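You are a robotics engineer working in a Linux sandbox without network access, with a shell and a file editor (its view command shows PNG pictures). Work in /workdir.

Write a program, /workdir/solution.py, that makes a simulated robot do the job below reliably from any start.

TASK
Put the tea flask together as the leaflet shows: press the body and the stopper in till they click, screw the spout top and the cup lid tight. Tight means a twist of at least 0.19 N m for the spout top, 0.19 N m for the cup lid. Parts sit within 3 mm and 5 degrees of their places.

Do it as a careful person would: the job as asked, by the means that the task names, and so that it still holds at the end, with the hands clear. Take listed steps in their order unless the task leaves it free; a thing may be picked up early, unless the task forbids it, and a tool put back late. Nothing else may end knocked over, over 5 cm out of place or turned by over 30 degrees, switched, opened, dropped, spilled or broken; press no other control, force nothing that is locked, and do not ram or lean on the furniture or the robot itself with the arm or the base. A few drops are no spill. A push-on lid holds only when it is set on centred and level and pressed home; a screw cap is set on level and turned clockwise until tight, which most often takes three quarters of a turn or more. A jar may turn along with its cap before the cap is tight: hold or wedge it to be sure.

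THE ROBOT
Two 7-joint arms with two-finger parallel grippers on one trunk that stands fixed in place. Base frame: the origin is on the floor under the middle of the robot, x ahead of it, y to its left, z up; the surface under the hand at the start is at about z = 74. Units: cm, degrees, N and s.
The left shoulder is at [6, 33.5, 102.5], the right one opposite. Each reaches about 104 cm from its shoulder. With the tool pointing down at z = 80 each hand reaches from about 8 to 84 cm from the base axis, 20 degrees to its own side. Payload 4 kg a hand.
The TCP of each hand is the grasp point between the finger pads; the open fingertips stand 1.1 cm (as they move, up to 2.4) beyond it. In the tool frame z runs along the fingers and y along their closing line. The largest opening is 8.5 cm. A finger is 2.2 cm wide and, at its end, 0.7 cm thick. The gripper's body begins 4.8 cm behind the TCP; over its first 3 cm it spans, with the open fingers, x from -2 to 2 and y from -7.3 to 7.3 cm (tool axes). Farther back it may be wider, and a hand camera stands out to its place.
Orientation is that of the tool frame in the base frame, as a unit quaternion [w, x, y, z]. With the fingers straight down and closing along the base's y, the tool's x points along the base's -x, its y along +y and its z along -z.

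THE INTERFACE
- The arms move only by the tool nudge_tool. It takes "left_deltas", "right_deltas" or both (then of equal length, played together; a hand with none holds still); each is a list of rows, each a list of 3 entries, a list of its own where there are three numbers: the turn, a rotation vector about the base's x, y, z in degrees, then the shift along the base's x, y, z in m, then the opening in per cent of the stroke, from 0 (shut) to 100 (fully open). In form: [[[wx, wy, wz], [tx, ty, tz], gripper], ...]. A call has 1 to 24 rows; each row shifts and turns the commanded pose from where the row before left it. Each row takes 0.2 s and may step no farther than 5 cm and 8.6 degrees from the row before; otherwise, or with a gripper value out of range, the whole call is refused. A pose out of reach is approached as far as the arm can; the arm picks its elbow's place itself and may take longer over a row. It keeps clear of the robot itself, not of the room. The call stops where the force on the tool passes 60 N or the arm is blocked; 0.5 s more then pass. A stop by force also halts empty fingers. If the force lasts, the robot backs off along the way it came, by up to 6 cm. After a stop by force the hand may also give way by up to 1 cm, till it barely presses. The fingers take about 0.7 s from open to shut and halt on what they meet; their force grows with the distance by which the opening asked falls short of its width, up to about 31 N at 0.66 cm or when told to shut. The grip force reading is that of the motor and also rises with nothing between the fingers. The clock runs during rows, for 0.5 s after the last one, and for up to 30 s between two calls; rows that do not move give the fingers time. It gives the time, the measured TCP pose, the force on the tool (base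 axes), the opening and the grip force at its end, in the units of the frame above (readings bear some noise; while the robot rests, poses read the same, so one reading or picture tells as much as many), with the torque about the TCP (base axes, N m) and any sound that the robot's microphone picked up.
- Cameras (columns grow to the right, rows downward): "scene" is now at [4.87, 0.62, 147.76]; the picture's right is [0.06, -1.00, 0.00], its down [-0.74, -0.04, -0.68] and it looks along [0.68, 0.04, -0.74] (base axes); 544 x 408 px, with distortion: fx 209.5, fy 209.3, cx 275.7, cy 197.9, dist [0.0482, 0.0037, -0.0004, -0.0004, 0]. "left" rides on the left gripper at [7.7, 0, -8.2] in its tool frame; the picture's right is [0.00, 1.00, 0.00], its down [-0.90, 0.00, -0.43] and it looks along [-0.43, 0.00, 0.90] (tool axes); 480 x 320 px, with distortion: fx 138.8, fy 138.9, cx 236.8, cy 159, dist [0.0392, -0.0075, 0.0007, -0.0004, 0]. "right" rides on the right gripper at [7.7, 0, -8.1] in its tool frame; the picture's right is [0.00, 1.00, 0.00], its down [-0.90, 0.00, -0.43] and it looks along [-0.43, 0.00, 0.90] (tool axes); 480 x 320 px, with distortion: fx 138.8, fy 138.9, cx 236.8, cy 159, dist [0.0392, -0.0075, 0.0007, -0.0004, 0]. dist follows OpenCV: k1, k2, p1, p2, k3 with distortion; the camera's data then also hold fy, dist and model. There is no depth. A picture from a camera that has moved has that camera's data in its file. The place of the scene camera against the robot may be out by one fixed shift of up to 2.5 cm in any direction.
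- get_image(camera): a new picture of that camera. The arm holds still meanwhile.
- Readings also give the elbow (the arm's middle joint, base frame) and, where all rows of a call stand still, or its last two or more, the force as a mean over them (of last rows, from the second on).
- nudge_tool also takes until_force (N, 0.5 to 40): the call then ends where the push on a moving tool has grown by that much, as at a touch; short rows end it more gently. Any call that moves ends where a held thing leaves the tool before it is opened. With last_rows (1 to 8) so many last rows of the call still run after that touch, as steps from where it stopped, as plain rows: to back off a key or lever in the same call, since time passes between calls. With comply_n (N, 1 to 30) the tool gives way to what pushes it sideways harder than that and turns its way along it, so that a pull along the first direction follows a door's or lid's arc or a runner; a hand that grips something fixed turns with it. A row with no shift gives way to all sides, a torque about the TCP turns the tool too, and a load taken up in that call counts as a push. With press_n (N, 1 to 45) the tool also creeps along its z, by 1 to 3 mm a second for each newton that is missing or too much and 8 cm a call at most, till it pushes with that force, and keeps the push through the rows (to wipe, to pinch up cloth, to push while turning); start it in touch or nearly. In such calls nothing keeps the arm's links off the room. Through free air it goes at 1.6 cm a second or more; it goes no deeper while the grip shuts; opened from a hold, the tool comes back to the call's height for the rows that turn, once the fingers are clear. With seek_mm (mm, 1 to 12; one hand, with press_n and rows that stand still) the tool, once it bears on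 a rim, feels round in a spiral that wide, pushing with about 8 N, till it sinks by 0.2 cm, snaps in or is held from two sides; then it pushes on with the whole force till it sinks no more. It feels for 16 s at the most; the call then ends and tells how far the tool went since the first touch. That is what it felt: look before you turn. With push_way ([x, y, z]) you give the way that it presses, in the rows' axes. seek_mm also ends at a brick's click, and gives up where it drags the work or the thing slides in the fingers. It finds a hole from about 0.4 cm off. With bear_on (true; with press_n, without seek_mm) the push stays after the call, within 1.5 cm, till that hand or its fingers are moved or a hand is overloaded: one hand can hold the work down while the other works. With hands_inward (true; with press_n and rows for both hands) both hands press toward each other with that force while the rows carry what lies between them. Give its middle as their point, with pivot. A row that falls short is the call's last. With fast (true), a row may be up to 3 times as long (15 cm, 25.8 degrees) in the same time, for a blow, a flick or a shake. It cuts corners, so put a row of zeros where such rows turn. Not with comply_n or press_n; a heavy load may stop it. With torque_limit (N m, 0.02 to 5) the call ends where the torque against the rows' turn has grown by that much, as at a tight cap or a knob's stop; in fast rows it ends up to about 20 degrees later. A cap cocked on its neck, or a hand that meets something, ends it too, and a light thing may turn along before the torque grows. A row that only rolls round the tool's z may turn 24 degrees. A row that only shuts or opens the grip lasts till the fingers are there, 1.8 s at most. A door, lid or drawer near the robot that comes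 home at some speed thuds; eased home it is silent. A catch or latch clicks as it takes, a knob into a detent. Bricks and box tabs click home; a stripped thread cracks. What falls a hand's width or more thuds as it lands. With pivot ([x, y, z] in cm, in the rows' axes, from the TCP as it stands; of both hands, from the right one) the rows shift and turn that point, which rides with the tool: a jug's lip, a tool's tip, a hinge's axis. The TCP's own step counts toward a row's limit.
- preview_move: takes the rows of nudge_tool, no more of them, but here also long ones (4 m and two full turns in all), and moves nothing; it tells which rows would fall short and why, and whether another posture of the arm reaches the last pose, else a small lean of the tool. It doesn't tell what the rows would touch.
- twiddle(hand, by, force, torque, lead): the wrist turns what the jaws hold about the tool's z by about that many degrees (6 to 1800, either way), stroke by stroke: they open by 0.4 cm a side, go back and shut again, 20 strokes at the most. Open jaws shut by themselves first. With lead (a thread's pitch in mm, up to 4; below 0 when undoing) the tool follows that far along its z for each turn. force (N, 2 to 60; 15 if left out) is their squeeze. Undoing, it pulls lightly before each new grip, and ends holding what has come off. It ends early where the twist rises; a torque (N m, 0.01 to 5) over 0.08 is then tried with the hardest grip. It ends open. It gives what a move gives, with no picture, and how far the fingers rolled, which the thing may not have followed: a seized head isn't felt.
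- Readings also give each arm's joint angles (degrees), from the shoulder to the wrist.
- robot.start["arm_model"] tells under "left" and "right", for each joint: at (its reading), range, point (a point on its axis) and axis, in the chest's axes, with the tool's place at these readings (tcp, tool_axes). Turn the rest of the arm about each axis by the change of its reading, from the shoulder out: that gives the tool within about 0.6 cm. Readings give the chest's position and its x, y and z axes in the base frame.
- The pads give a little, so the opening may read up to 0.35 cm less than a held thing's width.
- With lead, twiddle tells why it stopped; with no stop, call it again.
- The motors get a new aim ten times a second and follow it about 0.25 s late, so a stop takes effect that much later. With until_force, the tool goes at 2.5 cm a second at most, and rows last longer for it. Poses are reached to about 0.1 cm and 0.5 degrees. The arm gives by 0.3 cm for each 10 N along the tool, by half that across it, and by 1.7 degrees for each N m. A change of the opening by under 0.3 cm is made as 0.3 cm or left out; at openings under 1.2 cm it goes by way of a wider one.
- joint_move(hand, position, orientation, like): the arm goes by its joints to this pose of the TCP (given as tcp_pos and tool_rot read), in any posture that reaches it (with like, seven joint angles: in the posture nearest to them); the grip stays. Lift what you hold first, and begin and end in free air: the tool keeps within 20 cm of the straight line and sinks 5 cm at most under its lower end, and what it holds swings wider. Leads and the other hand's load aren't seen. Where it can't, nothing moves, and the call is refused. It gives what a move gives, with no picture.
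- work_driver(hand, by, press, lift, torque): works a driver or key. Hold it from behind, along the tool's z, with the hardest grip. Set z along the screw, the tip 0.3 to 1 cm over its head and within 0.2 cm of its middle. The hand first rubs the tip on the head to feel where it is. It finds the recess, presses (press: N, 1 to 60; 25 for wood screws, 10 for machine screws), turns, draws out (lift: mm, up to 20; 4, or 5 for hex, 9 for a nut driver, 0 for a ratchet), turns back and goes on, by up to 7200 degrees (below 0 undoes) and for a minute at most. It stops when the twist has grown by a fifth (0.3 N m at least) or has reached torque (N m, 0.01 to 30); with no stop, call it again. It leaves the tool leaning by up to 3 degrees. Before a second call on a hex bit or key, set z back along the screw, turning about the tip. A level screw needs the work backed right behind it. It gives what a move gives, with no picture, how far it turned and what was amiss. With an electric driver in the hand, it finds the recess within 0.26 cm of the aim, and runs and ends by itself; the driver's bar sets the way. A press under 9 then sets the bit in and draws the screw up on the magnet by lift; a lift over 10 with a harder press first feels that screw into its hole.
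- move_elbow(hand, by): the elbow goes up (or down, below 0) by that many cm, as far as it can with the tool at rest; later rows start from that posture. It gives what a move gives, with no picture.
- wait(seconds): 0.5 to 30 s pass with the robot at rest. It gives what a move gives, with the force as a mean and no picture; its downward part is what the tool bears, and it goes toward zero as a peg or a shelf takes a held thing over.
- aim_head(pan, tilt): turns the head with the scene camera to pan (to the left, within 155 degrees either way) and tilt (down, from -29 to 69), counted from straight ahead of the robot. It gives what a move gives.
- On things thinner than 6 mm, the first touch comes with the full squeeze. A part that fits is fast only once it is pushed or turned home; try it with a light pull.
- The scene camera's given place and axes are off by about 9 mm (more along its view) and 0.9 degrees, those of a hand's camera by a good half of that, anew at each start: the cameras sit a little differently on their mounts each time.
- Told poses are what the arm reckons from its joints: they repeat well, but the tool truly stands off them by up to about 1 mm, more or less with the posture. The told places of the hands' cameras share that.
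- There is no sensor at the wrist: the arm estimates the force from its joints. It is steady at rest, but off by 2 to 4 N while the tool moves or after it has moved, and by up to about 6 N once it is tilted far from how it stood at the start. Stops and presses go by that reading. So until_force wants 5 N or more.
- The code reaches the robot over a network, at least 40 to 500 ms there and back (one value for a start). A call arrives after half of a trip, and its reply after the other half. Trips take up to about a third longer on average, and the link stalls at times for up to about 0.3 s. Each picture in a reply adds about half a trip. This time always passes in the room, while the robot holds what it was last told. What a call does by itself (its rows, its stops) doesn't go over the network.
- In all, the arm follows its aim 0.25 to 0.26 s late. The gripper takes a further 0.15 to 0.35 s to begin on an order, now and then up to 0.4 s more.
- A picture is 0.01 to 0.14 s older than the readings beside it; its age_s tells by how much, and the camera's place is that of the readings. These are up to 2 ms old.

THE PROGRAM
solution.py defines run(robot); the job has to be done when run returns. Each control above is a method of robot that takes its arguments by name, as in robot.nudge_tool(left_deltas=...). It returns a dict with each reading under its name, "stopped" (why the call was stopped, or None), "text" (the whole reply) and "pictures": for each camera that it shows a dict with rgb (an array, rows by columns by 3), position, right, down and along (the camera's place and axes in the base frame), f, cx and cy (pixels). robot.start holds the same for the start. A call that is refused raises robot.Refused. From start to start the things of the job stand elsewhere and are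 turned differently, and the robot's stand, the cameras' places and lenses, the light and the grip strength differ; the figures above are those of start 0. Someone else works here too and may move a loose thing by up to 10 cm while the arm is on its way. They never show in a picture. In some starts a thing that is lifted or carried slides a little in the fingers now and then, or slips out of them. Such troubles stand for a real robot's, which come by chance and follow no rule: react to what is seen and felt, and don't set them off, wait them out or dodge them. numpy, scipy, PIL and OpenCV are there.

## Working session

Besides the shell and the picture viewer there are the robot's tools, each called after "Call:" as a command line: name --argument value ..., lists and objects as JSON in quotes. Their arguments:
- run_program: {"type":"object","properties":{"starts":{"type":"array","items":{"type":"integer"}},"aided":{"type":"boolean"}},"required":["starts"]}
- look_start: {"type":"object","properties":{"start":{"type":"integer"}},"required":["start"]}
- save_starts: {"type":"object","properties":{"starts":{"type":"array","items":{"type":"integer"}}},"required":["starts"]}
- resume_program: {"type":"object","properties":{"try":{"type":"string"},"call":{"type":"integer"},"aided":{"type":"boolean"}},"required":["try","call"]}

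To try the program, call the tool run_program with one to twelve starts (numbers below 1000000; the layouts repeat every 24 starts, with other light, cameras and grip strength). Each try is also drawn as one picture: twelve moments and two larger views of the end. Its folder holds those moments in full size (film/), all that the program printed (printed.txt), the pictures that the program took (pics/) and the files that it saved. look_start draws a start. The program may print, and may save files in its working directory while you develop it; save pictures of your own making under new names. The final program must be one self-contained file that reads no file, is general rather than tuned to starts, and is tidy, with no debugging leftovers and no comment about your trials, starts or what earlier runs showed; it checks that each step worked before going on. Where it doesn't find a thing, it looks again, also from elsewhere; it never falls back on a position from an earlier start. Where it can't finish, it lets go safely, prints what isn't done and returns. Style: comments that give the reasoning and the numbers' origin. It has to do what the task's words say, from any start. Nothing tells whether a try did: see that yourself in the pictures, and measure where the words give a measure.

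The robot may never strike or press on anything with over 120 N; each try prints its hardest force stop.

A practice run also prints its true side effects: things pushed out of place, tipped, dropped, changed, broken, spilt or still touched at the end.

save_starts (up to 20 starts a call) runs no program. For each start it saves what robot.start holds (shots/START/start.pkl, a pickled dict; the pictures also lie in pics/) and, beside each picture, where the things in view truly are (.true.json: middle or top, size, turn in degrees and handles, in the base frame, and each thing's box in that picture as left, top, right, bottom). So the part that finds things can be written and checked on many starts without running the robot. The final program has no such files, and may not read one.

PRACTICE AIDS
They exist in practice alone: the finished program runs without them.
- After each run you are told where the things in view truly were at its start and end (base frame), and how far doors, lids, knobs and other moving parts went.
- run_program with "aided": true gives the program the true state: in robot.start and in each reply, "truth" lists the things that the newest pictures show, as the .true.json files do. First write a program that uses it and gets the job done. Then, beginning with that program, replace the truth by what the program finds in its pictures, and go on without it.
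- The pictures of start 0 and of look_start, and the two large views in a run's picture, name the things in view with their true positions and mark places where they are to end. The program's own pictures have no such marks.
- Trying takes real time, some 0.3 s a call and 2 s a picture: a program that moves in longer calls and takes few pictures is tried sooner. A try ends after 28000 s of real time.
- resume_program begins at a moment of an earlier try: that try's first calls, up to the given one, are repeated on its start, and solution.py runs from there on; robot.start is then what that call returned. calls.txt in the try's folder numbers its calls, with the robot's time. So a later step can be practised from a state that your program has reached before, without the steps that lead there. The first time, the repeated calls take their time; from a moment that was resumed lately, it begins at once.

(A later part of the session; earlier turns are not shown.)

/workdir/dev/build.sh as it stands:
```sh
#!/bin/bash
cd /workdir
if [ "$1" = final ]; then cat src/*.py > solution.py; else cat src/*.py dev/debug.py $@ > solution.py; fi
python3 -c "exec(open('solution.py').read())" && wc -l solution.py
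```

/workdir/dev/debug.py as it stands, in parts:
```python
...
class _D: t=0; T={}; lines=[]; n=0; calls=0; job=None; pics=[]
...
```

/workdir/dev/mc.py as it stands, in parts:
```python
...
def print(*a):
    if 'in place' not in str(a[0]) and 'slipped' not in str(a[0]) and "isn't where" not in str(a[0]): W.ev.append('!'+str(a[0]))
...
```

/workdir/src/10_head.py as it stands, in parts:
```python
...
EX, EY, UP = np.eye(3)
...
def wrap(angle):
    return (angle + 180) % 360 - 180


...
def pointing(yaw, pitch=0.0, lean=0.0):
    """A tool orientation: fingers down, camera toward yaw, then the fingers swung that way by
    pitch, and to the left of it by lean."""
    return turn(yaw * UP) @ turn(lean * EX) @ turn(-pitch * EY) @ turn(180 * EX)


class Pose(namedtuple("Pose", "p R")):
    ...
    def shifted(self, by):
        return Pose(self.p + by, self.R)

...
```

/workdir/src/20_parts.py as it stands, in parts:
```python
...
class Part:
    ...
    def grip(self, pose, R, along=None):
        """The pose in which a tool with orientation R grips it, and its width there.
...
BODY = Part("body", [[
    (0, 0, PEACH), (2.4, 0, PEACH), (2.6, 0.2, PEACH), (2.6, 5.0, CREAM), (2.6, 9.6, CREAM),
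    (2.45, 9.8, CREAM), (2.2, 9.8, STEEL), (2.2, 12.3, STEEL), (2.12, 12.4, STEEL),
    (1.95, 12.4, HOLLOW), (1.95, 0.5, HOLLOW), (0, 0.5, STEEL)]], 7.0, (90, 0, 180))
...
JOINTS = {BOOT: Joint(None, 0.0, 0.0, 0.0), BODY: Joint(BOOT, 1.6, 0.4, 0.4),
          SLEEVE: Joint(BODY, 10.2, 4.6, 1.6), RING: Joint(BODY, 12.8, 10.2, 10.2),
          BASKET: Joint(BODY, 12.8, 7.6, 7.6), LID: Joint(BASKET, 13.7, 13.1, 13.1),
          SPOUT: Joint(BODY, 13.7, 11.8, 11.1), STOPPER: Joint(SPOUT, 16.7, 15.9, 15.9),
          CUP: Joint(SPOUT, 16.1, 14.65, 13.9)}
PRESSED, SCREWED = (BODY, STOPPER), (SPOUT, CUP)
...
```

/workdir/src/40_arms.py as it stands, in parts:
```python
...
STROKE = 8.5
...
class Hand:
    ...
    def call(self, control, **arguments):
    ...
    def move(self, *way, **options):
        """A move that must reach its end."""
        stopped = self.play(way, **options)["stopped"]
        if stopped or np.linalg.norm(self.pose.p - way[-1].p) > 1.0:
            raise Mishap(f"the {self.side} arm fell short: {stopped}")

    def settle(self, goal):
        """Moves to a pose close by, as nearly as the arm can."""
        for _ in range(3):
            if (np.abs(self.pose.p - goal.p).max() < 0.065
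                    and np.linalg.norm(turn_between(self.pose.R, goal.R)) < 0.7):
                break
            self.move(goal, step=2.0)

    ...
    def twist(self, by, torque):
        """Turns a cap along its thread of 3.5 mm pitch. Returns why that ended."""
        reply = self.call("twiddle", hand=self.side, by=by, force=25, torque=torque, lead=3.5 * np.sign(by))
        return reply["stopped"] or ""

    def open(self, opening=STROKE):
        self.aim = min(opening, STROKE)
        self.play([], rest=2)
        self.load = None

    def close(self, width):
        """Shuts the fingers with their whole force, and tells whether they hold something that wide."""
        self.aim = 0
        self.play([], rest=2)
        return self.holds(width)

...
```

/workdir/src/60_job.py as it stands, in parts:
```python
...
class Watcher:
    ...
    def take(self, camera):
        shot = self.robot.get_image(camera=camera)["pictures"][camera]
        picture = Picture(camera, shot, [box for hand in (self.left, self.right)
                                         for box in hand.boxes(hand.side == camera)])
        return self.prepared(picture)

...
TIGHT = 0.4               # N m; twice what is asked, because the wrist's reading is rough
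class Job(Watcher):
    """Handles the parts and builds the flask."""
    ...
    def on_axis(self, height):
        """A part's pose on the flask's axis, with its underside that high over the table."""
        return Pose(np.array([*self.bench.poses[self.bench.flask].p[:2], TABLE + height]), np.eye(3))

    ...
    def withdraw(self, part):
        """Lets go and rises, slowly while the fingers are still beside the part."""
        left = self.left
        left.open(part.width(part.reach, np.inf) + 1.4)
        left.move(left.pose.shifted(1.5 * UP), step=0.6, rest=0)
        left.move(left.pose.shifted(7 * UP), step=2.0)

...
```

```bash
cd /workdir && grep -n "^class \|^def \|    def " solution.py
```

```text
24:class GiveUp(Exception):
28:class Mishap(Exception):
36:def unit(v):
40:def turn(vector):
45:def turn_between(start, end):
50:def wrap(angle):
54:def ramp(x, zero, one):
58:def grid(xs, ys, z=TABLE):
62:def bearing(v):
66:def heading(angle):
70:def flat(v):
74:def leaning(yaw, tilt=0.0):
79:def pointing(yaw, pitch=0.0, lean=0.0):
85:class Pose(namedtuple("Pose", "p R")):
88:    def __matmul__(self, other):
91:    def inverse(self):
94:    def world(self, points):
97:    def local(self, points):
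100:    def shifted(self, by):
103:    def resembles(self, other):
107:    def tilt(self):
112:    def lying(self):
123:class Part:
130:    def __init__(self, name, outlines, reach, tilts, loop=np.zeros((0, 3))):
144:    def width(self, low, high):
149:    def grip(self, pose, R, along=None):
165:    def footprints(self, pose):
175:    def resting(self, where, R):
181:    def cast(self, pose, eye, rays):
199:    def edges(self, pose, eye, spacing):
206:        def add(angle, r, z, outward, around, up, weight):
242:    def spares(self, pose, eye, points):
291:def assembled(parts):
305:def fingertip(opening):
310:def hand_boxes(opening):
329:def hand_points(opening, first_box=0):
343:def sharpened(rgb):
348:    def slopes(smoothing):
359:class Picture:
362:    def __init__(self, camera, shot, robot_boxes):
374:    def project(self, points):
385:    def inside(self, uv, margin=2):
388:    def hidden(self, points, pad=0.15):
399:    def pixel_size(self, point):
403:    def rays(self):
413:    def steps(self):
422:    def survey_table(self, leaflet, pad):
448:    def exclude(self, placed):
458:    def lookup(self, points):
465:def material_fitness(ratio):
472:    def coloured(middle, width, weakest):
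488:def step_strength(step, level):
495:def in_area(points, area):
500:def colour_scores(picture, part, pose, shifts, ground=0.75):
535:def edge_scores(picture, part, pose, shifts):
545:def scan(picture, part, orientations, area, count):
577:def examine(picture, part, pose, slack=1.0, others=()):
588:def odds(part, pose):
596:def likeness(picture, part, fit, ground=0.75):
600:def turned_to_loop(picture, pose):
609:class Leaflet:
614:    def __init__(self, foot, yaw):
618:    def find(cls, picture):
635:    def hides(self, eye, points):
643:def visible_edges(picture, part, pose, others=()):
658:def in_the_way(part, pose, eye, points):
664:def edge_candidates(picture, uv, normals, reach):
682:def fit_edges(picture, part, pose, shift, swing=(0, 0, 0), others=(), reach=4.0):
714:def likeliest(picture, part, tilts, area, others, count=3, yaw=0):
726:def square(spot, half):
730:class Mount:
736:    def __init__(self, shift, slack):
740:    def correct(self, picture):
743:    def note(self, picture, part, pose, others, stay, believed):
755:    def solve(self):
761:        def misfit(x):
783:class Load(namedtuple("Load", "part pose width")):
787:    def upright(self):
793:def centred(pose):
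800:class Hand:
803:    def __init__(self, robot, side):
814:    def read(self, reply):
826:    def call(self, control, **arguments):
836:    def play(self, way, step=4.0, rest=1, **options):
858:    def move(self, *way, **options):
864:    def settle(self, goal):
872:    def feel_down(self, depth, step, force):
881:    def press(self, force, until_snap):
893:    def swing(self, goal, posture):
900:    def twist(self, by, torque):
905:    def open(self, opening=STROKE):
910:    def close(self, width):
916:    def holds(self, width):
919:    def boxes(self, own_camera):
931:    def azimuth(self, spot):
934:    def angles(self, tool):
942:    def drawn_in(self, tool, rise=0.0):
948:    def strain(self, tool):
991:def level_pose(flask, back, height=HOLD_HEIGHT):
996:class Bench:
1002:    def __init__(self, left, right):
1012:    def site(self):
1018:    def others(self, part):
1021:    def work_zone(self, finished):
1031:    def obstacles(self, hand, without=None, planned=False):
1045:    def gaps(self, points, obstacles):
1059:    def clearance(self, points, obstacles):
1062:    def way(self, hand, start, goal, load, obstacles):
1077:    def heights(self, poses, load, obstacles):
1099:    def hover(self, part, pose, tool, width):
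1104:    def difficulty(self, hand, part, pose, tool, width, obstacles):
1121:    def grasp_at(self, hand, part, pose, yaw, pitch, obstacles):
1136:    def grasps(self, hand, part, pose, pitches, planned=False):
1148:    def ready(self, part, pose):
1156:    def free_spots(self, part, near, lying=False):
1173:    def releases(self, hand, load, spot, tilt):
1189:    def carry(self, hand, start, load, spots, tilt, good, limit=np.inf):
1199:    def transfer(self, part, pose, hands, tilt, spots, good, limit):
1214:    def next_move(self, part, hands, away=()):
1218:        def good(end):
1222:        def direct(pose, hands, limit):
1252:    def view(self, hand, spot, distance, turned=0, aside=(0, 0)):
1281:class Watcher:
1284:    def __init__(self, robot):
1296:    def take(self, camera):
1302:    def prepared(self, picture):
1307:    def record(self, part, pose, doubt):
1313:    def lose(self, part, spot):
1318:    def suspect(self, part):
1324:    def sure(self, but):
1330:    def travel(self, hand, goal, also=()):
1346:    def unflip(self, hand):
1353:    def park(self, hand):
1363:    def make_room(self, hand):
1372:    def back_off(self):
1382:    def leave_station(self):
1387:    def free_hands(self):
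1390:    def visit(self, spot, distance, turned=0):
1403:    def nearest(self, spot):
1407:    def locate(self, picture, part):
1423:    def look(self, hand, target=None):
1457:    def glance(self, strict=False):
1468:    def calibrate(self, hand, tried):
1490:    def find_leaflet(self):
1500:    def survey(self):
1528:    def confirm(self, part):
1533:    def identify(self, part, spot):
1553:    def search_near(self, part, spot):
1560:    def search_from_head(self, part):
1571:    def search(self, part):
1593:class Job(Watcher):
1596:    def __init__(self, robot):
1607:    def grasp(self, hand, part, pose, tool, width):
1619:    def pick(self, part, grasp):
1652:    def set_down(self, hand, tool, pose, doubtful):
1668:    def set_out(self):
1701:    def take_station(self, hold):
1729:    def check_flask(self, picture, fit):
1734:    def on_axis(self, height):
1738:    def load_pose(self):
1741:    def holding_at(self, spot):
1750:    def sight_flask(self, part):
1768:    def side_picture(self, others=()):
1776:    def sight_load(self):
1791:    def height(self):
1794:    def insert(self, part):
1822:    def sprung(self):
1825:    def press_home(self, part):
1841:    def press_on_top(self, part):
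1854:    def screw_tight(self, part):
1864:    def withdraw(self, part):
1871:    def find_on_flask(self, part):
1884:    def is_seated(self, part, pose):
1890:    def search(self, part):
1901:    def mount(self, part):
1927:    def regrip(self, part, pose):
1945:    def add(self, part):
1957:    def attempt(self, part):
1967:    def recover(self):
1986:    def put_aside(self, hand):
1999:    def finish(self):
2009:    def step(self):
2029:    def work(self):
2042:    def lower_loads(self):
2050:    def let_go(self):
2060:def run(robot):
```

```bash
cd /workdir && sed -n 1,34p solution.py && sed -n 775,930p solution.py
```

```text
"""Puts the tea flask together as its leaflet shows.

Every part is a body of revolution of known outline, so it is found and measured by laying that
outline over the pictures. The parts are first set out upright within the left hand's reach. Then
the left hand brings them from above, one by one, while the right hand, held level, watches the
joint from the side and steadies the flask. Units: cm, degrees, N; base frame unless said otherwise.
"""
from collections import namedtuple
from functools import cached_property, lru_cache
from itertools import product

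import cv2
import numpy as np
from scipy.ndimage import binary_fill_holes
from scipy.optimize import least_squares
from scipy.spatial.transform import Rotation

TABLE = 74.0                    # height of the work top, from the robot's description
ROOM = ((28.0, 100.0), (-54.0, 48.0))      # x and y of the table between its front edge, the wall on
                                           # the left and the other kit on the right
EX, EY, UP = np.eye(3)


class GiveUp(Exception):
    """The job can't be finished."""


class Mishap(Exception):
    """A step went wrong in a way that looking again and retrying can mend."""


# ---------------------------------------------------------------------------------------------
# Geometry
# ---------------------------------------------------------------------------------------------
# The arms
# ---------------------------------------------------------------------------------------------

UPPER_ARM, FOREARM, HAND = 42.1, 31.4, 30.95       # link lengths, from the robot's arm model
REACH = UPPER_ARM + FOREARM - 1.2                  # of the wrist; beyond it the elbow may lock straight
STROKE = 8.5


class Load(namedtuple("Load", "part pose width")):
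    """A held part, its pose in the tool frame, and its width between the pads."""

    @property
    def upright(self):
        """The tool's pitch at which it stands upright."""
        x, _, z = self.pose.R[:, 2]
        return np.degrees(np.arctan2(x, -z))


def centred(pose):
    """A pose in the tool frame as the closed fingers leave it: its axis midway between them."""
    x, _, z = pose.R[:, 2]
    swing = np.degrees(np.cross(pose.R[:, 2], unit(np.array([x, 0, z]))))
    return Pose(pose.p * [1, 0, 1], turn(swing) @ pose.R)


class Hand:
    """One arm: its readings, its moves, and what it can reach."""

    def __init__(self, robot, side):
        self.robot, self.side = robot, side
        self.sign = 1 if side == "left" else -1
        self.shoulder = np.array([6.0, 33.5 * self.sign, 102.5])
        # At home the fingers lean back, out of the head's view, while the upper arm still leans
        # forward: where that stands upright the shoulder may flip over.
        self.home = Pose(np.array([22.5, 39.0 * self.sign, 91.0]), pointing(0, -30))
        self.aim, self.load = STROKE, None
        self.heard = set()            # a push fit snaps as it closes, and pops if it springs open
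        self.read(robot.start)

    def read(self, reply):
        w, x, y, z = reply[self.side + "_tool_rot"]
        self.pose = Pose(np.array(reply[self.side + "_tcp_pos"], float),
                         Rotation.from_quat([x, y, z, w]).as_matrix())
        self.opening = reply[self.side + "_grip_width"]
        self.push = reply[self.side + "_force"][2]
        self.elbow = np.array(reply[self.side + "_elbow"], float)
        angles = reply[self.side + "_joint angles"]
        self.swivel = -self.sign * angles[2]         # of the elbow, outward from the upright
        self.flipped = angles[5] < 0 or abs(angles[4]) > 100      # the wrist is bent the other way
        self.roll = -self.sign * angles[6]           # anticlockwise, seen from above

    def call(self, control, **arguments):
        try:
            reply = getattr(self.robot, control)(**arguments)
        except self.robot.Refused as refusal:
            raise Mishap(f"the {self.side} arm refused a move: {refusal}") from refusal
        self.read(reply)
        self.heard |= {sound for line in reply["text"].split("\n") if line.startswith("heard")
                       for sound in ("snap", "pop") if sound in line}
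        return reply

    def play(self, way, step=4.0, rest=1, **options):
        """Goes through these poses in rows of step cm at most. Returns the last reply.

        The rows start from the measured pose, so the resting rows at the end matter: without them
        the reading lags, and the next move overshoots by as much. The arm's aim moves in whole
        millimetres, and turns by no less than about half a degree."""
        rows, last, grip = [], self.pose, float(np.clip(100 * self.aim / STROKE, 0, 100))
        for pose in way:
            shift, swing = np.round(pose.p - last.p, 1), turn_between(last.R, pose.R)
            swing *= np.linalg.norm(swing) > 0.4
            count = int(max(np.linalg.norm(shift) / step, np.linalg.norm(swing) / 8.2)) + 1
            rows += count * [[(swing / count).tolist(), (shift / count / 100).tolist(), grip]]
            last = Pose(last.p + shift, turn(swing) @ last.R)
        rows += rest * [[[0, 0, 0], [0, 0, 0], grip]]
        for first in range(0, len(rows), 24):
            reply = self.call("nudge_tool", **{self.side + "_deltas": rows[first:first + 24]}, **options)
            if reply["stopped"]:
                break
        if self.load and self.aim == 0 and not self.holds(self.load.width):
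            raise Mishap(f"the {self.load.part.name} slipped out of the fingers")
        return reply

    def move(self, *way, **options):
        """A move that must reach its end."""
        stopped = self.play(way, **options)["stopped"]
        if stopped or np.linalg.norm(self.pose.p - way[-1].p) > 1.0:
            raise Mishap(f"the {self.side} arm fell short: {stopped}")

    def settle(self, goal):
        """Moves to a pose close by, as nearly as the arm can."""
        for _ in range(3):
            if (np.abs(self.pose.p - goal.p).max() < 0.065
                    and np.linalg.norm(turn_between(self.pose.R, goal.R)) < 0.7):
                break
            self.move(goal, step=2.0)

    def feel_down(self, depth, step, force):
        """Goes straight down that far, or till it is pushed back with a force. Returns what is left."""
        goal = self.pose.shifted(-depth * UP)
        stopped = self.play([goal], step, until_force=force)["stopped"]
        short = self.pose.p[2] - goal.p[2]
        if short > 0.2 and not stopped:          # the arm has given way; its aim is still at the goal
            self.play([self.pose.shifted(short * UP)], step=0.6)
        return short

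    def press(self, force, until_snap):
        """Pushes down in steps of 3 N till it has a force, and eases off. Under the load the arm gives
        way outward too, which would pry at the work, so each step leads its aim against that."""
        start, led = self.pose.p, np.zeros(3)
        for _ in range(20):
            step = np.round([*(start - self.pose.p)[:2], -0.2], 1)
            self.play([self.pose.shifted(step)], rest=2)
            led += step
            if self.push > force or (until_snap and "snap" in self.heard):
                break
        self.play([self.pose.shifted(self.pose.p - start - led)], step=0.3)

    def swing(self, goal, posture):
        """Goes to a pose by the joints, which can turn the wrist over as rows can't."""
        x, y, z, w = Rotation.from_matrix(goal.R).as_quat().tolist()
        self.call("joint_move", hand=self.side, position=goal.p.tolist(), orientation=[w, x, y, z],
                  like=posture)
        self.move(goal)

    def twist(self, by, torque):
        """Turns a cap along its thread of 3.5 mm pitch. Returns why that ended."""
        reply = self.call("twiddle", hand=self.side, by=by, force=25, torque=torque, lead=3.5 * np.sign(by))
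        return reply["stopped"] or ""

    def open(self, opening=STROKE):
        self.aim = min(opening, STROKE)
        self.play([], rest=2)
        self.load = None

    def close(self, width):
        """Shuts the fingers with their whole force, and tells whether they hold something that wide."""
        self.aim = 0
        self.play([], rest=2)
        return self.holds(width)

    def holds(self, width):
        return -0.45 < self.opening - width < 0.3        # the pads give by up to 0.35 cm

    def boxes(self, own_camera):
        """The arm as frames with boxes in them, without those that its own camera sits in or behind."""
        boxes = hand_boxes(np.clip(self.opening, 0, STROKE))
        if own_camera:
            return [(self.pose, boxes[:-4])]
        frames, wrist = [(self.pose, boxes)], self.pose.p - HAND * self.pose.R[:, 2]
        for start, length, half in ((wrist, FOREARM, 5), (self.shoulder, UPPER_ARM, 7)):
            x, y, z = unit(self.elbow - start)
            frames.append((Pose(start, leaning(bearing([x, y]), np.degrees(np.arccos(z)))),
                           np.array([[(-half, -half, -half), (half, half, length + half)]])))
        return frames
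```

```bash
cd /workdir && sed -n 1585,2068p solution.py
```

```text
# ---------------------------------------------------------------------------------------------
# The job
# ---------------------------------------------------------------------------------------------

PRESS = 33.0              # N; push fits take 30 N at the most, and the reading may be off by 3
TIGHT = 0.4               # N m; twice what is asked, because the wrist's reading is rough


class Job(Watcher):
    """Handles the parts and builds the flask."""

    def __init__(self, robot):
        super().__init__(robot)
        self.built = []               # the parts that are in their seats
        self.perched = None           # the next part's pose while it sits on the flask
        self.attempts = 0             # at mounting it
        self.moves = 0                # made in setting the parts out
        self.fast = set()             # the parts that have had their full press or twist
        self.missed = {}              # where a part was last expected and not seen before a pick

    # Picking up and setting down

    def grasp(self, hand, part, pose, tool, width):
        """Comes down on a part from straight above and grips it."""
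        hand.aim = min(width + PLAY, STROKE)
        hand.move(tool.shifted((hand.pose.p[2] - tool.p[2]) * UP), rest=3)
        if hand.feel_down(hand.pose.p[2] - tool.p[2], 0.45, BUMP) > 0.4:
            raise Mishap(f"the fingers met something on the way to the {part.name}")
        if np.abs(hand.pose.p - tool.p).max() > 0.12:
            hand.settle(tool)
        if not hand.close(width):
            raise Mishap(f"the fingers didn't get hold of the {part.name}")
        hand.load = Load(part, centred(hand.pose.inverse() @ pose), width)

    def pick(self, part, grasp):
        """Takes a part from the table, after a last look at it and the others: they may have been moved."""
        _, hand, tool, width = grasp
        bench, poses = self.bench, self.bench.poses
        planned = poses[part]
        bench.failed.append(tool)             # till it has worked
        self.make_room(hand)
        hand.aim = STROKE
        self.travel(hand, bench.hover(part, planned, tool, width))
        self.glance()
        if not self.look(hand, part):
            # If a search has found it here since the last miss, it is only hard to see from this side.
            spot = planned.world(part.middle)
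            if part not in self.missed or flat(self.missed[part] - spot) > 1.0:
                self.missed[part] = spot
                raise Mishap(f"the {part.name} isn't where it was")
            self.record(part, planned, 0.3)
        for other in self.suspects:           # it may be in the way now
            raise Mishap(f"the {other.name} seems to have been moved")
        # The grip follows a small correction of the part's place; a large one calls for a new plan.
        pose, axis = poses[part], 0 if part is RING else 2
        swing = wrap(bearing(pose.R[:, axis]) - bearing(planned.R[:, axis])) * (part is RING or pose.lying)
        R = leaning(swing)
        tool = Pose(pose.world(part.middle) + R @ (tool.p - planned.world(part.middle)), R @ tool.R)
        if (flat(tool.p - grasp.tool.p) > 1.5 or abs(swing) > 12 or abs(pose.tilt - planned.tilt) > 5
                or bench.difficulty(hand, part, pose, tool, width, bench.obstacles(hand, part)) == np.inf):
            raise Mishap(f"the {part.name} lies otherwise than planned")
        self.lose(part, pose.world(part.middle))      # if the grip fails, it may lie otherwise than it seemed
        self.grasp(hand, part, pose, tool, width)
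        del self.lost[part], bench.failed[-1]
        self.missed.pop(part, None)
        hand.move(hand.pose.shifted(2 * UP), step=1.0)

    def set_down(self, hand, tool, pose, doubtful):
        """Lowers the load till it touches the table, lets go, and looks at where it has come to rest;
        from all sides if it is doubtful how it sat in the fingers."""
        part, _, width = hand.load
        self.travel(hand, tool.shifted(1.8 * UP))
        hand.feel_down(hand.pose.p[2] - tool.p[2], 0.2, TOUCH)      # it may have slid down a little
        hand.open(width + PLAY)
        if pose.tilt < 55:
            pose = part.resting(pose.world(part.middle), leaning(bearing(pose.R[:, 0])))
        self.record(part, pose, 2.0)
        hand.move(self.bench.hover(part, pose, tool, width), step=1.2)
        hand.open()
        self.look(hand, part)
        if doubtful:
            self.identify(part, pose.world(part.middle))

    def set_out(self):
        """Makes one move toward having all parts ready. Tells whether one was needed."""
        bench = self.bench
        zone = np.array(bench.work_zone(True))
        unready = [part for part, pose in bench.poses.items() if not bench.ready(part, pose)]
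        if not unready:
            return False
        # First what is in the way; the body last, so that the hands needn't pass it standing.
        unready.sort(key=lambda part: (part is BODY and bench.clearance(
            bench.poses[part].world(part.hull), zone) > 1.5, part is bench.flask))
        stuck = [bench.poses[part].world(part.middle) for part in unready]
        crowding = [part for part, pose in bench.poses.items()
                    if part not in unready and any(flat(pose.p - point) < 14 for point in stuck)]
        crowding.sort(key=lambda part: part is bench.flask)
        self.moves += 1
        if self.moves > 60:                   # several times what setting out takes
            raise GiveUp("the parts can't be set out")
        for part in unready if bench.station else unready + crowding:
            move = bench.next_move(part, self.free_hands(), stuck if part in crowding else ())
            if move:
                grasp, (tool, pose) = move
                righted = bench.poses[part].tilt > 55 > pose.tilt
                self.pick(part, grasp)
                # Only a long part shows plainly which way round it lies.
                self.set_down(grasp.hand, tool, pose, righted and part.height < BODY.height)
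                return True
        if not bench.station:
            raise GiveUp(f"no hand can get at the {unready[0].name}")
        self.leave_station()
        return True

    # At the flask

    def take_station(self, hold):
        """Brings the right hand level beside the flask, and has it hold the body if asked."""
        bench, right = self.bench, self.right
        watch = level_pose(bench.site, WATCH_FROM)
        if bench.station is None:
            self.park(self.left)
            right.aim = STROKE
            self.travel(right, HIGH_DOWN)
            right.swing(HIGH_LEVEL, LEVEL_POSTURE)
            bench.station = "watching"
        if bench.station == "watching" and np.linalg.norm(right.pose.p - watch.p) > 1.5:
            self.back_off()
            right.move(watch.shifted(7 * UP), step=3.0)
            if right.feel_down(7, 0.5, BUMP) > 1:
                raise Mishap("something lies in the right hand's way")
        if hold and bench.station != "holding":
            picture, flask = self.take("right"), bench.flask
            fit = fit_edges(picture, flask, bench.poses[flask], (0.5, 0.1, 0.3), reach=6.0)
            self.check_flask(picture, fit)
            right.move(level_pose(fit.pose.p, 3), step=2.0)
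            right.play([level_pose(fit.pose.p, 0)], 0.5, until_force=BUMP)
            right.settle(level_pose(fit.pose.p, 0))
            bench.station = "holding"
        if hold and right.aim > 0 and not right.close(2 * BODY.radius):
            self.back_off()
            self.lose(bench.flask, bench.site)
            raise Mishap("the right hand didn't get hold of the flask")

    def check_flask(self, picture, fit):
        if likeness(picture, self.bench.flask, fit, ground=0) < FAINT:
            self.lose(self.bench.flask, self.bench.site)
            raise Mishap("the flask isn't where it was")

    def on_axis(self, height):
        """A part's pose on the flask's axis, with its underside that high over the table."""
        return Pose(np.array([*self.bench.poses[self.bench.flask].p[:2], TABLE + height]), np.eye(3))

    def load_pose(self):
        return self.left.pose @ self.left.load.pose

    def holding_at(self, spot):
        """The left tool's pose that holds its load upright with its underside at a spot. The fingers
        close along y, so only the right camera need tell how the load sits in them."""
        load = self.left.load
        R = pointing(0, load.upright)
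        if np.linalg.norm(turn_between(self.left.pose.R, R)) < 1.0:
            R = self.left.pose.R
        return Pose(spot - R @ load.pose.p, R)

    def sight_flask(self, part):
        """Measures the flask's axis with the left camera, which looks down past the held part."""
        bench, host, load = self.bench, JOINTS[part].host, self.left.load
        picture, flask = self.take("left"), bench.flask
        pose, held = bench.poses[flask], [(load.part, self.load_pose())]
        # A part that sits as it was gripped matches by 0.4 or more. One that has swung would hang lower.
        if max(fit_edges(picture, part, self.load_pose().shifted(-slid * UP), (0.3, 0.1, 0.3), (0, 4, 0),
                         reach=5.0).match for slid in (0, 0.5)) < 0.28:
            raise Mishap(f"the {part.name} has turned in the fingers")
        fit = fit_edges(picture, flask, pose, (0.3, 0.3, 0.02), others=held, reach=5.0)
        if bench.station != "holding":
            self.check_flask(picture, fit)
        if host in (BASKET, SPOUT):               # these needn't be quite on the body's axis
            seat = JOINTS[host].seat * UP
            fit = fit_edges(picture, host, fit.pose.shifted(seat), (0.1, 0.1, 0.02), reach=2.0,
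                            others=held + [(assembled([BODY, RING]), fit.pose)])
        bench.poses[flask] = Pose(np.array([*fit.pose.p[:2], TABLE]), np.eye(3))

    def side_picture(self, others=()):
        """A picture by the right camera, shifted so that it has the flask where the left hand has it."""
        picture, flask = self.take("right"), self.bench.flask
        pose = self.bench.poses[flask]
        fit = fit_edges(picture, flask, pose, (0.3, 0.15, 0.15), others=others, reach=6.0)
        picture.pose = picture.pose.shifted(pose.p - fit.pose.p)
        return picture

    def sight_load(self):
        """Measures with the right camera how the load has slid and tipped between the fingers.
        Tells whether it could."""
        left, flask = self.left, self.bench.flask
        part, expected = left.load.part, self.load_pose()
        picture = self.side_picture([(part, expected)])
        fits = [fit_edges(picture, part, expected.shifted(dx * EX + dz * UP), (0.3, 0.1, 0.3), (0, 4, 0),
                          [(flask, self.bench.poses[flask])], 5.0)
                for dx, dz in ((0, 0), (0, -0.5), (0.4, 0), (-0.4, 0))]
        fit = max(fits, key=lambda fit: fit.match - 0.1 * np.linalg.norm(fit.pose.p - expected.p))
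        clear = fit.match > 0.4 and fit.share > 0.3
        if clear:
            left.load = left.load._replace(pose=centred(left.pose.inverse() @ fit.pose))
        return clear or fit.match > 0.28

    def height(self):
        return self.load_pose().p[2] - TABLE

    def insert(self, part):
        """Lines the held part up over the flask and lowers it a little way into or onto its host.
        The fits have only 1 to 2 mm of play, so it is measured again just above the mouth."""
        left, joint, flask = self.left, JOINTS[part], self.bench.flask
        above, ready = flask.height + 1.3, joint.mouth + 0.35
        left.heard.discard("snap")
        self.travel(left, self.holding_at(self.on_axis(above).p - (part.radius + 3.2) * EX))
        self.sight_flask(part)
        left.move(self.holding_at(self.on_axis(above).p), step=2.0)
        seen = self.sight_load()
        # x is measured against the flask itself, so where the part catches, y is tried on both sides.
        for offset in (0, 0.1, -0.1, 0.2, -0.2):
            left.settle(self.holding_at(self.on_axis(self.height()).p + offset * EY))
            if left.feel_down(self.height() - ready, 0.3, BUMP) > 0.4:
                raise Mishap(f"the {part.name} met the flask too soon")
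            for _ in range(3):
                seen |= self.sight_load()
                if not seen:
                    raise Mishap(f"the {part.name} has turned in the fingers")
                before = left.pose.p
                left.settle(self.holding_at(self.on_axis(ready).p + offset * EY))
                if np.linalg.norm(left.pose.p - before) < 0.25:
                    break
            if left.feel_down(0.9, 0.08, TOUCH) < 0.3:
                return
            left.move(left.pose.shifted(0.7 * UP), step=0.5)
        raise Mishap(f"the {part.name} doesn't go in")

    def sprung(self):
        return "pop" in self.left.heard | self.right.heard

    def press_home(self, part):
        """Presses no harder than it takes to click. If a fit has been heard to spring open, there is
        no telling which, so then the whole force is used, which closes them all."""
        left = self.left
        for _ in range(4):
            whole = self.sprung()
            if whole:
                print("a push fit has sprung open, and is pressed again")
            left.heard.discard("pop")
            self.right.heard.clear()
            left.press(PRESS, until_snap=not whole)
            if not self.sprung() and ("snap" in left.heard or part not in PRESSED):
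                self.fast.add(part)
                return
        raise Mishap(f"the {part.name} doesn't click")

    def press_on_top(self, part):
        """Presses with the shut fingertips, on a flask that is free to stand flat. A grip could pry
        the stopper out again, and a flask that leans under the load springs out of its boot."""
        left = self.left
        self.right.open(2 * BODY.radius + PLAY)
        left.close(0)
        tool = Pose(self.on_axis(JOINTS[part].seat + part.height + fingertip(0) + 1.2).p, pointing(0))
        left.move(tool, step=2.0)
        left.settle(tool)
        left.feel_down(1.2, 0.2, TOUCH)
        self.press_home(part)
        left.move(left.pose.shifted(6 * UP), step=1.5)

    def screw_tight(self, part):
        """Lets a cap level itself on its thread, and turns it with a new grip on the flask's axis.
        The thread has two turns; the first call asks for two and a half."""
        tool, width = part.grip(self.on_axis(min(self.height(), JOINTS[part].stop)), pointing(0))
        self.left.open(width + 0.8)
        self.left.settle(tool)
        if not any("rose to the torque" in self.left.twist(900, TIGHT) for _ in range(3)):
            raise Mishap(f"the {part.name} doesn't get tight")
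        self.fast.add(part)

    def withdraw(self, part):
        """Lets go and rises, slowly while the fingers are still beside the part."""
        left = self.left
        left.open(part.width(part.reach, np.inf) + 1.4)
        left.move(left.pose.shifted(1.5 * UP), step=0.6, rest=0)
        left.move(left.pose.shifted(7 * UP), step=2.0)

    def find_on_flask(self, part):
        """The part's pose if the right camera shows it on the flask, in its seat or higher up."""
        flask, joint = self.bench.flask, JOINTS[part]
        below = [(flask, self.bench.poses[flask])]
        picture = self.side_picture([(part, self.on_axis(joint.seat))])
        best = (0.4, None)                # it scores about 0.5 or more if there, and 0.3 or less if not
        for height in np.arange(joint.seat, joint.mouth + 0.5, 0.4):
            fit = fit_edges(picture, part, self.on_axis(height), (0.15, 0.08, 0.25), (0, 3, 0), below)
            score = likeness(picture, part, fit, ground=0) - 0.03 * (height > joint.seat)
            if score > best[0]:
                best = (score, fit.pose)
        return best[1]

    def is_seated(self, part, pose):
        """The task allows 3 mm and 5 degrees."""
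        off = pose.p - self.on_axis(JOINTS[part].seat).p
        return (pose.tilt < 4 and np.hypot(off[0], off[2]) < 0.27
                and (part in self.fast or part not in PRESSED + SCREWED))

    def search(self, part):
        """A part that went missing over the flask may well be on it."""
        spot, flask = self.lost[part], self.bench.poses.get(self.bench.flask)
        if (self.bench.station and flask is not None and part is PARTS[len(self.built)]
                and spot is not None and flat(spot - flask.p) < 9):
            self.perched = self.find_on_flask(part)
            if self.perched:
                del self.lost[part]
                return
        super().search(part)

    def mount(self, part):
        """Brings a part to the flask, or takes it where it sits on it, and makes it fast."""
        bench, left = self.bench, self.left
        pose, self.perched = self.perched, None
        try:
            self.take_station(hold=part not in (BODY, SLEEVE))
            if pose is None:
                grasps = bench.grasps(left, part, bench.poses[part], [0])
                if not grasps:
                    raise Mishap(f"the {part.name} is hemmed in")
                self.pick(part, grasps[0])
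                self.insert(part)
            else:
                self.regrip(part, pose)
            left.feel_down(max(0, self.height() - JOINTS[part].stop) + 0.1, 0.2, TOUCH)
            if part is BODY:
                self.press_home(part)
            if part in SCREWED:
                self.screw_tight(part)
            self.withdraw(part)
            if part is STOPPER or (part is CUP and self.sprung()):
                self.press_on_top(part)
        finally:
            if part not in bench.poses and part not in self.lost and left.load is None:
                self.lose(part, bench.site)

    def regrip(self, part, pose):
        """Grips a part that sits on the flask. One that is cocked or still on the rim is set on anew,
        and so is a cap that got tight short of its seat: that has crossed its thread."""
        left, joint = self.left, JOINTS[part]
        height = pose.p[2] - TABLE if part in SCREWED else max(pose.p[2] - TABLE, joint.stop)
        tool, width = part.grip(Pose(np.array([*pose.p[:2], TABLE + height]), np.eye(3)), pointing(0))
        left.aim = STROKE
        self.travel(left, tool.shifted((part.height - part.reach + 2) * UP), part.footprints(pose))
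        self.grasp(left, part, pose, tool, width)
        crossed = part in SCREWED and part in self.fast
        self.fast.discard(part)
        if crossed and "come off" not in left.twist(-1100, 3 * TIGHT):
            left.open(width + PLAY)
            raise Mishap(f"the {part.name} doesn't come off")
        if crossed or pose.tilt > 4 or height > joint.mouth - 0.3:
            left.move(left.pose.shifted((self.bench.flask.height + 1.3 - self.height()) * UP), step=0.5)
            self.insert(part)

    def add(self, part):
        """Counts a part as built in: from now on it and those before it are one thing."""
        bench = self.bench
        self.built.append(part)
        self.perched, self.attempts = None, 0
        if part is not BOOT:
            self.suspects.discard(bench.flask)
            pose = bench.poses.pop(bench.flask)
            bench.flask = assembled(self.built)
            self.record(bench.flask, pose, 0.2)
        print(f"the {part.name} is in place")

    def attempt(self, part):
        """One try at the next part. The boot only has to stand on the site."""
        self.attempts += 1
        if part is BOOT:
            self.add(part)
        elif self.attempts > 8:
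            raise GiveUp(f"the {part.name} won't take its seat")
        else:
            self.mount(part)

    def recover(self):
        """Gets the hands empty and up after a mishap, and checks what it may have disturbed."""
        for hand in self.free_hands():
            if hand.load and not hand.holds(hand.load.width):
                self.lose(hand.load.part, hand.pose.p)
                hand.load = None
            if hand.load is None and hand.aim == 0:
                hand.open(hand.opening + PLAY)
            over_flask = flat(hand.pose.p - self.bench.site) < 9
            if hand.pose.p[2] < (100 if over_flask else 90):      # it may be around something
                higher = hand.drawn_in(hand.pose.shifted((4 if hand.load else 8) * UP))
                hand.play([higher], 1.0, until_force=2 * BUMP)
            if hand.load:
                self.put_aside(hand)
            hand.aim = STROKE
        self.bench.unseen.clear()
        if self.surveyed:
            self.glance(strict=True)

    def put_aside(self, hand):
        """Sets down what a hand holds, upright if it can, wherever there is room. It may have been
        stopped by a part that has been moved: that would be within two radii, and a basket high."""
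        part, (x, y, _) = hand.load.part, hand.pose.p
        self.bench.unseen.append([x, y, x, y, 7.0, TABLE + BASKET.height])
        spots = self.bench.free_spots(part, hand.pose.p) + self.bench.free_spots(part, hand.pose.p, True)
        for tilt in sorted(part.tilts):
            release = self.bench.carry(hand, hand.pose, hand.load, spots, tilt, lambda pose: True)
            if release:
                self.set_down(hand, *release, doubtful=True)
                return
        raise GiveUp(f"there is no room to put the {part.name} down")

    def finish(self):
        """Takes the hands away, and sees from the head that the flask stands by itself."""
        self.park(self.left)
        if self.bench.station:
            self.back_off()
        else:
            self.park(self.right)
        picture, flask = self.take("scene"), self.bench.flask
        self.check_flask(picture, fit_edges(picture, flask, self.bench.poses[flask], (0.5, 0.5, 0.5)))

    def step(self):
        """Does what is next. Tells whether the job is done."""
        if not self.surveyed:
            self.survey()
        while self.lost:
            self.search(min(self.lost, key=lambda part: (part is LID, part is BASKET)))
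        if self.perched:
            part = PARTS[len(self.built)]
            (self.add if self.is_seated(part, self.perched) else self.attempt)(part)
        elif self.suspects:
            self.confirm(self.suspects.pop())
        elif self.set_out():
            pass
        elif len(self.built) < len(PARTS):
            self.attempt(PARTS[len(self.built)])
        else:
            self.finish()
            return True
        return False

    def work(self):
        """Goes on step by step till the job is done, and takes up the thread again after each mishap."""
        for mishaps in range(20):
            try:
                if mishaps:
                    self.recover()
                while not self.step():
                    pass
                return
            except Mishap as mishap:
                print(mishap)
        raise GiveUp("too much has gone wrong")

    def lower_loads(self):
        """The last resort: lowers what is still held till it touches something, and lets go."""
        for hand in self.free_hands():
            if hand.load:
                hand.feel_down(hand.pose.p[2] - TABLE, 0.5, TOUCH)
                hand.open(hand.opening + PLAY)
                hand.move(hand.pose.shifted(10 * UP), step=1.5)

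    def let_go(self):
        """Puts down what is held and takes the hands away, as far as that can still be done."""
        for action in (self.recover, self.lower_loads,
                       lambda: self.park(self.left), lambda: self.park(self.right)):
            try:
                action()
            except (GiveUp, Mishap) as reason:
                print(reason)


def run(robot):
    job = Job(robot)
    try:
        job.work()
        print("the flask is together")
    except GiveUp as reason:
        job.let_go()
        missing = ", ".join(part.name for part in PARTS[len(job.built):]) or "standing the flask up"
        print(f"stopped: {reason}; not done: {missing}")
```

```bash
cd /workdir && cat dev/debug.py; echo ------; cat dev/exp19.py; diff -r src tmp/src_e && echo "src same"
```

```text
# ===== DEVELOPMENT ONLY =====
import pickle as _pk, time as _tm, traceback as _tb, builtins as _bi
_NM={'flask boot':BOOT,'flask body':BODY,'cork sleeve':SLEEVE,'carry ring':RING,'tea basket':BASKET,'strainer lid':LID,'spout top':SPOUT,'stopper':STOPPER,'cup lid':CUP}
class _D: t=0; T={}; lines=[]; n=0; calls=0; job=None; pics=[]
def _log(*a):
    _D.lines.append(f'{_D.t:6.1f} c{_D.calls} '+' '.join(str(np.round(x,2)) if isinstance(x,(np.ndarray,float)) else str(x) for x in a))
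def print(*a):
    _log('PRINT',*a)
    if 'is in place' not in str(a[0]): _bi.print(f'{_D.t:.0f}',*a)
class _R:
    def __init__(s,r): s.r=r; s.start=r.start; s.Refused=r.Refused
    def __getattr__(s,name):
        def f(**kw):
            rep=getattr(s.r,name)(**kw); _D.calls+=1; _D.t=rep.get('t',_D.t)
            for t in rep.get('truth',[]):
                if t['name'] in _NM: _D.T[_NM[t['name']]]=t
            if name!='get_image':
                h=kw.get('hand') or ('left' if 'left_deltas' in kw else 'right')
                extra=[l for l in rep['text'].split('\n') if l!=rep['stopped'] and not l.startswith(('t:','left_','right_','chest','head','left joints allow','right joints allow','hardest','stops so','stopped'))]
                opt={k:v for k,v in kw.items() if k in('until_force','press_n','seek_mm','by')}
                _log('   .',name[:5],h[0],len(kw.get(h+'_deltas',[])),opt or '',rep[h+'_tcp_pos'],'F',rep[h+'_force'],'w',rep[h+'_grip_width'],'q',[round(q) for q in rep[h+'_joint angles']],rep['stopped'] or '',extra or '')
            return rep
        return f
def _true(part):
    t=_D.T.get(part)
    if t is None: return None
    c=np.array(t['centre'],float)
    return c-1.55*heading(t['yaw']) if part is RING else c
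def _err(part,pose):
    p=part if part in PARTS else BOOT; c=_true(p)
    return '' if c is None else f"err{np.round(pose.world(p.middle)-c,2)} tilt{_D.T[p]['tilt']}"
def _wrap(cls,name,before=None,after=None):
    f=getattr(cls,name)
    def g(s,*a,**k):
        if before: before(s,*a,**k)
        r=f(s,*a,**k)
        if after: after(s,r,*a,**k)
        return r
    setattr(cls,name,g)
def _key(p): return p.name if p in PARTS else len(p.outlines)
def _took(s,pic,cam):
    _D.n+=1; _D.pic=pic; _log('  pic',_D.n,cam,'call',_D.calls)
    _D.pics.append(dict(n=_D.n,call=_D.calls,cam=cam,error=s.mounts[cam].error.copy(),boxes=[(tuple(f),b) for f,b in pic.robot_boxes],poses={_key(p):tuple(q) for p,q in s.bench.poses.items()},
        load=[(_key(h.load.part),tuple(h.pose@h.load.pose)) for h in (s.left,s.right) if h.load],fits=[],truth={p.name:t for p,t in _D.T.items()},leaflet=s.bench.leaflet and tuple(s.bench.leaflet.pose)))
_wrap(Watcher,'take',after=_took)
_wrap(Watcher,'locate',after=lambda s,r,pic,part:_log('    locate',part.name,'none' if r is None else f'{r.score:.2f} D{np.linalg.norm(r.fit.pose.p-pic.pose.p):.0f} '+_err(part,r.fit.pose)))
_wrap(Watcher,'record',before=lambda s,part,pose,d:_log('  record',part.name,pose.p,round(pose.tilt),d,_err(part,pose)))
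_wrap(Watcher,'lose',before=lambda s,part,spot:_log('  LOSE',part.name,spot,_true(part)))
for _n in ('calibrate','survey'): _wrap(Watcher,_n,after=lambda s,r,*a:_log('CAL',{k:(len(m.notes),m.error.round(2).tolist()) for k,m in s.mounts.items()}))
_wrap(Watcher,'glance',after=lambda s,r,*a,**k:s.suspects and _log('  SUSPECTS',k,[p.name for p in s.suspects]))
_wrap(Watcher,'suspect',before=lambda s,part:_log('  SUSPECT',part.name,s.bench.poses[part].p,_true(part)))
_wrap(Job,'put_aside',before=lambda s,h:_log('ASIDE',h.load.part.name,h.pose.p))
_wrap(Watcher,'search_near',before=lambda s,part,spot:_log('SEARCH',part.name,spot,_true(part)))
_wrap(Watcher,'identify',before=lambda s,part,spot:_log('IDENT',part.name,spot),after=lambda s,r,part,spot:_log('IDENTIFIED',part.name,r,r and round(s.bench.poses[part].tilt),r and round(bearing(s.bench.poses[part].R[:,2])),'true',_D.T.get(part,{}).get('tilt'),_true(part)))
_wrap(Job,'pick',before=lambda s,part,g:_log('PICK',part.name,g.hand.side,g.tool.p,np.round(g.hand.angles(g.tool)),round(g.cost,1)))
_wrap(Job,'set_down',before=lambda s,h,tool,pose,*a,**k:_log('SET',pose.p,round(pose.tilt),np.round(h.angles(tool))))
_wrap(Job,'mount',before=lambda s,part:_log('MOUNT',part.name,s.perched and s.perched.p))
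_wrap(Job,'sight_flask',after=lambda s,r,part:_log('  flask',s.bench.poses[s.bench.flask].p,_err(s.bench.flask,s.bench.poses[s.bench.flask])))
_wrap(Job,'sight_load',after=lambda s,r:_log('  load',r,s.left.load.pose.p,'pitch',s.left.angles(s.holding_at(HOME))[1],'at',s.load_pose().p,_err(s.left.load.part,s.load_pose())))
_wrap(Job,'find_on_flask',after=lambda s,r,part:_log('  onflask',r and (r.p-s.on_axis(JOINTS[part].seat).p),r and float(r.tilt),_D.T.get(part,{}).get('foot_top_z'),_D.T.get(part,{}).get('tilt')))
_fe=fit_edges
def fit_edges(picture,part,pose,shift,*a,**k):
    r=_fe(picture,part,pose,shift,*a,**k)
    import sys
    who=sys._getframe(1).f_code.co_name
    if who not in('examine','note') and _D.pics:
        _D.pics[-1]['fits'].append((who,_key(part),tuple(pose),tuple(r.pose),r.match,r.share,tuple(picture.pose)))
        _log('      fit',who,part.name,r.pose.p-pose.p,'tilt',float(r.pose.tilt),'m',float(r.match),'s',float(r.share))
    return r
_lk=likeness
def likeness(picture,part,fit,ground=0.75):
    r=_lk(picture,part,fit,ground)
    import sys
    who=sys._getframe(1).f_code.co_name
    if who!='examine': _log('      like',who,part.name,float(r))
    return r
_run=run
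def run(robot):
    _D.lines=[]; _D.T={}; _D.n=0; _D.calls=0; _D.pics=[]; _D.t=0; t0=_tm.process_time()
    try: _run(_R(robot))
    except Exception: _bi.print(_tb.format_exc()[-900:])
    _bi.print('cpu',round(_tm.process_time()-t0),'pics',_D.n,'calls',_D.calls)
    open('log.txt','w').write('\n'.join(_D.lines)+'\n'); _pk.dump(_D.pics,open('pics.pkl','wb'))
------


# test: reports each press, and at the end lifts the flask to see that the boot holds
_pr=Hand.press
def _press(s,force,until_snap):
    n=len(_D.lines); p=s.pose.p; _pr(s,force,until_snap); out=[]; Fs=[]
    for l in _D.lines[n:]:
        F=eval(l.split(' F ')[1].split(' w ')[0]); Fs.append(F)
        if 'heard' in l: out.append(str(round(F[2]))+l.split('heard')[1][1:-2])
    Fs=np.array(Fs); print('  press',out,'top',Fs[-2].round(),'lat',flat(Fs-Fs[0]).max().round(1),(s.pose.p-p).round(2))
Hand.press=_press
_top=Job.press_on_top
def _on_top(s,part):
    _top(s,part)
    if part is STOPPER: s.right.heard.add('pop')
Job.press_on_top=_on_top
_fin=Job.finish
def _finish(s):
    R=s.right; R.close(5.2); p=R.pose; R.move(p.shifted(0.6*UP),step=0.2,rest=4); s.take('right')
    print('  lift',[_D.T[q]['centre'][2] for q in (BOOT,BODY,STOPPER)],'pops',sum(' pop' in l and 'heard' in l for l in _D.lines)); R.move(p,step=0.2); _fin(s)
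Job.finish=_finish
src same
```

```bash
cd /workdir && cat > dev/exp20.py <<'EOF'


# test: after each cap is counted as done, undoes it in steps of 1 degree and reports the twist; then tightens it again
_add=Job.add
def _add2(s,part):
    if part in SCREWED:
        L,Rr=s.left,s.right
        tool,width=part.grip(s.on_axis(JOINTS[part].seat),pointing(0))
        L.aim=min(width+0.8,STROKE)
        L.move(tool.shifted(7*UP)); L.move(tool,step=1); L.settle(tool); L.close(width)
        r=L.robot.wait(seconds=1); t0=r['left_ft_torque'][2]
        s.take('right'); y0=_D.T[part]['yaw']; b0=_D.T[BODY]['yaw']; out=[]
        for k in range(9):
            r=L.call('nudge_tool',left_deltas=[[[0,0,1.0],[0,0,0],0]]+[[[0,0,0],[0,0,0],0]]*3)
            out.append(round(t0-r['left_ft_torque'][2],2))
        s.take('right')
        print('  undo',part.name,'t0',t0,out,'cap turned',round(wrap(_D.T[part]['yaw']-y0),1),'body',round(wrap(_D.T[BODY]['yaw']-b0),1))
        L.open(width+0.8); L.settle(tool); L.twist(200,TIGHT); s.withdraw(part)
    _add(s,part)
Job.add=_add2
EOF
dev/build.sh dev/exp20.py
```

```text
2173 solution.py
```

Call:
run_program --starts '[4021,4025,4029]' --aided true

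```text
start 4021: the program ran to its end; ended at 931 s after 411 calls; force stops 0; side effects: none; picture: runs/050_start4021/film.png
truly, at the start (base frame, cm): flask boot middle [59.6, -11.3, 74.8], turned 121.0 degrees; cork sleeve middle [56.5, 2.3, 76.4], turned -115.0 degrees; carry ring middle [46.8, 15.5, 74.4], turned -161.0 degrees; tea basket middle [42.5, 1.9, 77.0], turned -71.0 degrees; strainer lid middle [72.2, 7.7, 75.0], turned -78.0 degrees; flask body middle [71.3, 29.4, 76.6], turned -9.0 degrees; spout top middle [64.7, 19.4, 76.8], turned 160.0 degrees; stopper middle [62.2, -36.0, 75.0], turned -180.0 degrees; cup lid middle [71.1, -22.7, 76.4], turned -171.0 degrees
truly, at the end (base frame, cm): flask boot middle [43.0, -5.0, 74.8], turned 121.0 degrees; cork sleeve middle [42.9, -5.1, 78.0], turned -98.0 degrees; carry ring middle [41.5, -4.7, 84.6], turned 164.0 degrees; flask body middle [43.0, -5.0, 80.6], turned -146.0 degrees; spout top middle [43.0, -5.0, 87.9], turned 156.0 degrees; stopper middle [43.0, -5.0, 90.9], turned -114.0 degrees; cup lid middle [43.0, -5.0, 90.3], turned -115.0 degrees
697   undo spout top t0 -0.02 [0.43, 0.38, 0.31, 0.27, 0.19, 0.21, 0.07, 0.0, 0.05] cap turned 8.0 body 1.0
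899   undo cup lid t0 0.09 [0.2, 0.39, 0.29, 0.38, 0.5, 0.42, 0.47, 0.3, 0.43] cap turned 8.0 body 0.0
931 the flask is together
cpu 50 pics 91 calls 411

start 4025: the program ran to its end; ended at 977 s after 408 calls; force stops 0; side effects: none; picture: runs/050_start4025/film.png
truly, at the start (base frame, cm): flask boot middle [66.4, -20.5, 74.8], turned 70.0 degrees; cork sleeve middle [71.5, 2.9, 76.4], turned 156.0 degrees; carry ring middle [54.4, 6.9, 74.4], turned -106.0 degrees; tea basket middle [58.7, -9.9, 77.0], turned -130.0 degrees; strainer lid middle [46.7, -22.9, 75.0], turned -53.0 degrees; flask body middle [54.1, 30.2, 76.6], turned 18.0 degrees; spout top middle [69.8, -10.8, 76.8], turned 66.0 degrees; stopper middle [75.4, -21.1, 75.0], turned 75.0 degrees; cup lid middle [74.3, -32.8, 76.4], turned -177.0 degrees
truly, at the end (base frame, cm): flask boot middle [43.1, -5.1, 74.8], turned 94.0 degrees; cork sleeve middle [43.0, -5.1, 78.0], turned -142.0 degrees; carry ring middle [44.6, -5.4, 84.6], turned -14.0 degrees; flask body middle [43.1, -5.1, 80.6], turned -102.0 degrees; spout top middle [43.1, -5.1, 87.9], turned 125.0 degrees; stopper middle [43.1, -5.1, 90.9], turned 137.0 degrees; cup lid middle [43.1, -5.1, 90.3], turned -112.0 degrees
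521 the strainer lid seems to have been moved
736   undo spout top t0 -0.08 [0.28, 0.32, 0.33, 0.31, 0.52, 0.44, 0.36, 0.33, 0.42] cap turned 8.0 body 1.0
945   undo cup lid t0 0.09 [0.12, 0.4, 0.47, 0.3, 0.42, 0.44, 0.35, 0.28, 0.38] cap turned 9.0 body 1.0
977 the flask is together
cpu 51 pics 95 calls 408

start 4029: the program ran to its end; ended at 1007 s after 401 calls; force stops 0; side effects: none; picture: runs/050_start4029/film.png
truly, at the start (base frame, cm): flask boot middle [61.7, -16.6, 74.8], turned 167.0 degrees; cork sleeve middle [49.6, -2.4, 76.4], turned -106.0 degrees; carry ring middle [57.3, 26.3, 74.4], turned 104.0 degrees; tea basket middle [70.0, -18.4, 77.0], turned -68.0 degrees; strainer lid middle [62.1, -29.4, 75.0], turned 99.0 degrees; flask body middle [63.8, 4.6, 76.6], turned 156.0 degrees; spout top middle [34.3, -19.5, 76.8], turned -177.0 degrees; stopper middle [49.7, -20.5, 75.0], turned 82.0 degrees; cup lid middle [61.7, -6.9, 76.4], turned 114.0 degrees
truly, at the end (base frame, cm): flask boot middle [43.0, -5.3, 74.8], turned 136.0 degrees; cork sleeve middle [43.1, -5.3, 78.0], turned -100.0 degrees; carry ring middle [41.6, -4.8, 84.6], turned 157.0 degrees; flask body middle [43.0, -5.3, 80.6], turned 168.0 degrees; spout top middle [43.0, -5.3, 87.9], turned -125.0 degrees; stopper middle [43.0, -5.3, 90.9], turned 129.0 degrees; cup lid middle [43.0, -5.3, 90.3], turned 150.0 degrees
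738   undo spout top t0 0.39 [0.48, 0.39, 0.62, 0.41, 0.42, 0.37, 0.58, 0.45, 0.44] cap turned 9.0 body 1.0
971   undo cup lid t0 0.2 [0.24, 0.27, 0.36, 0.4, 0.32, 0.47, 0.45, 0.37, 0.37] cap turned 8.0 body 1.0
1006 the flask is together
cpu 53 pics 91 calls 401
```

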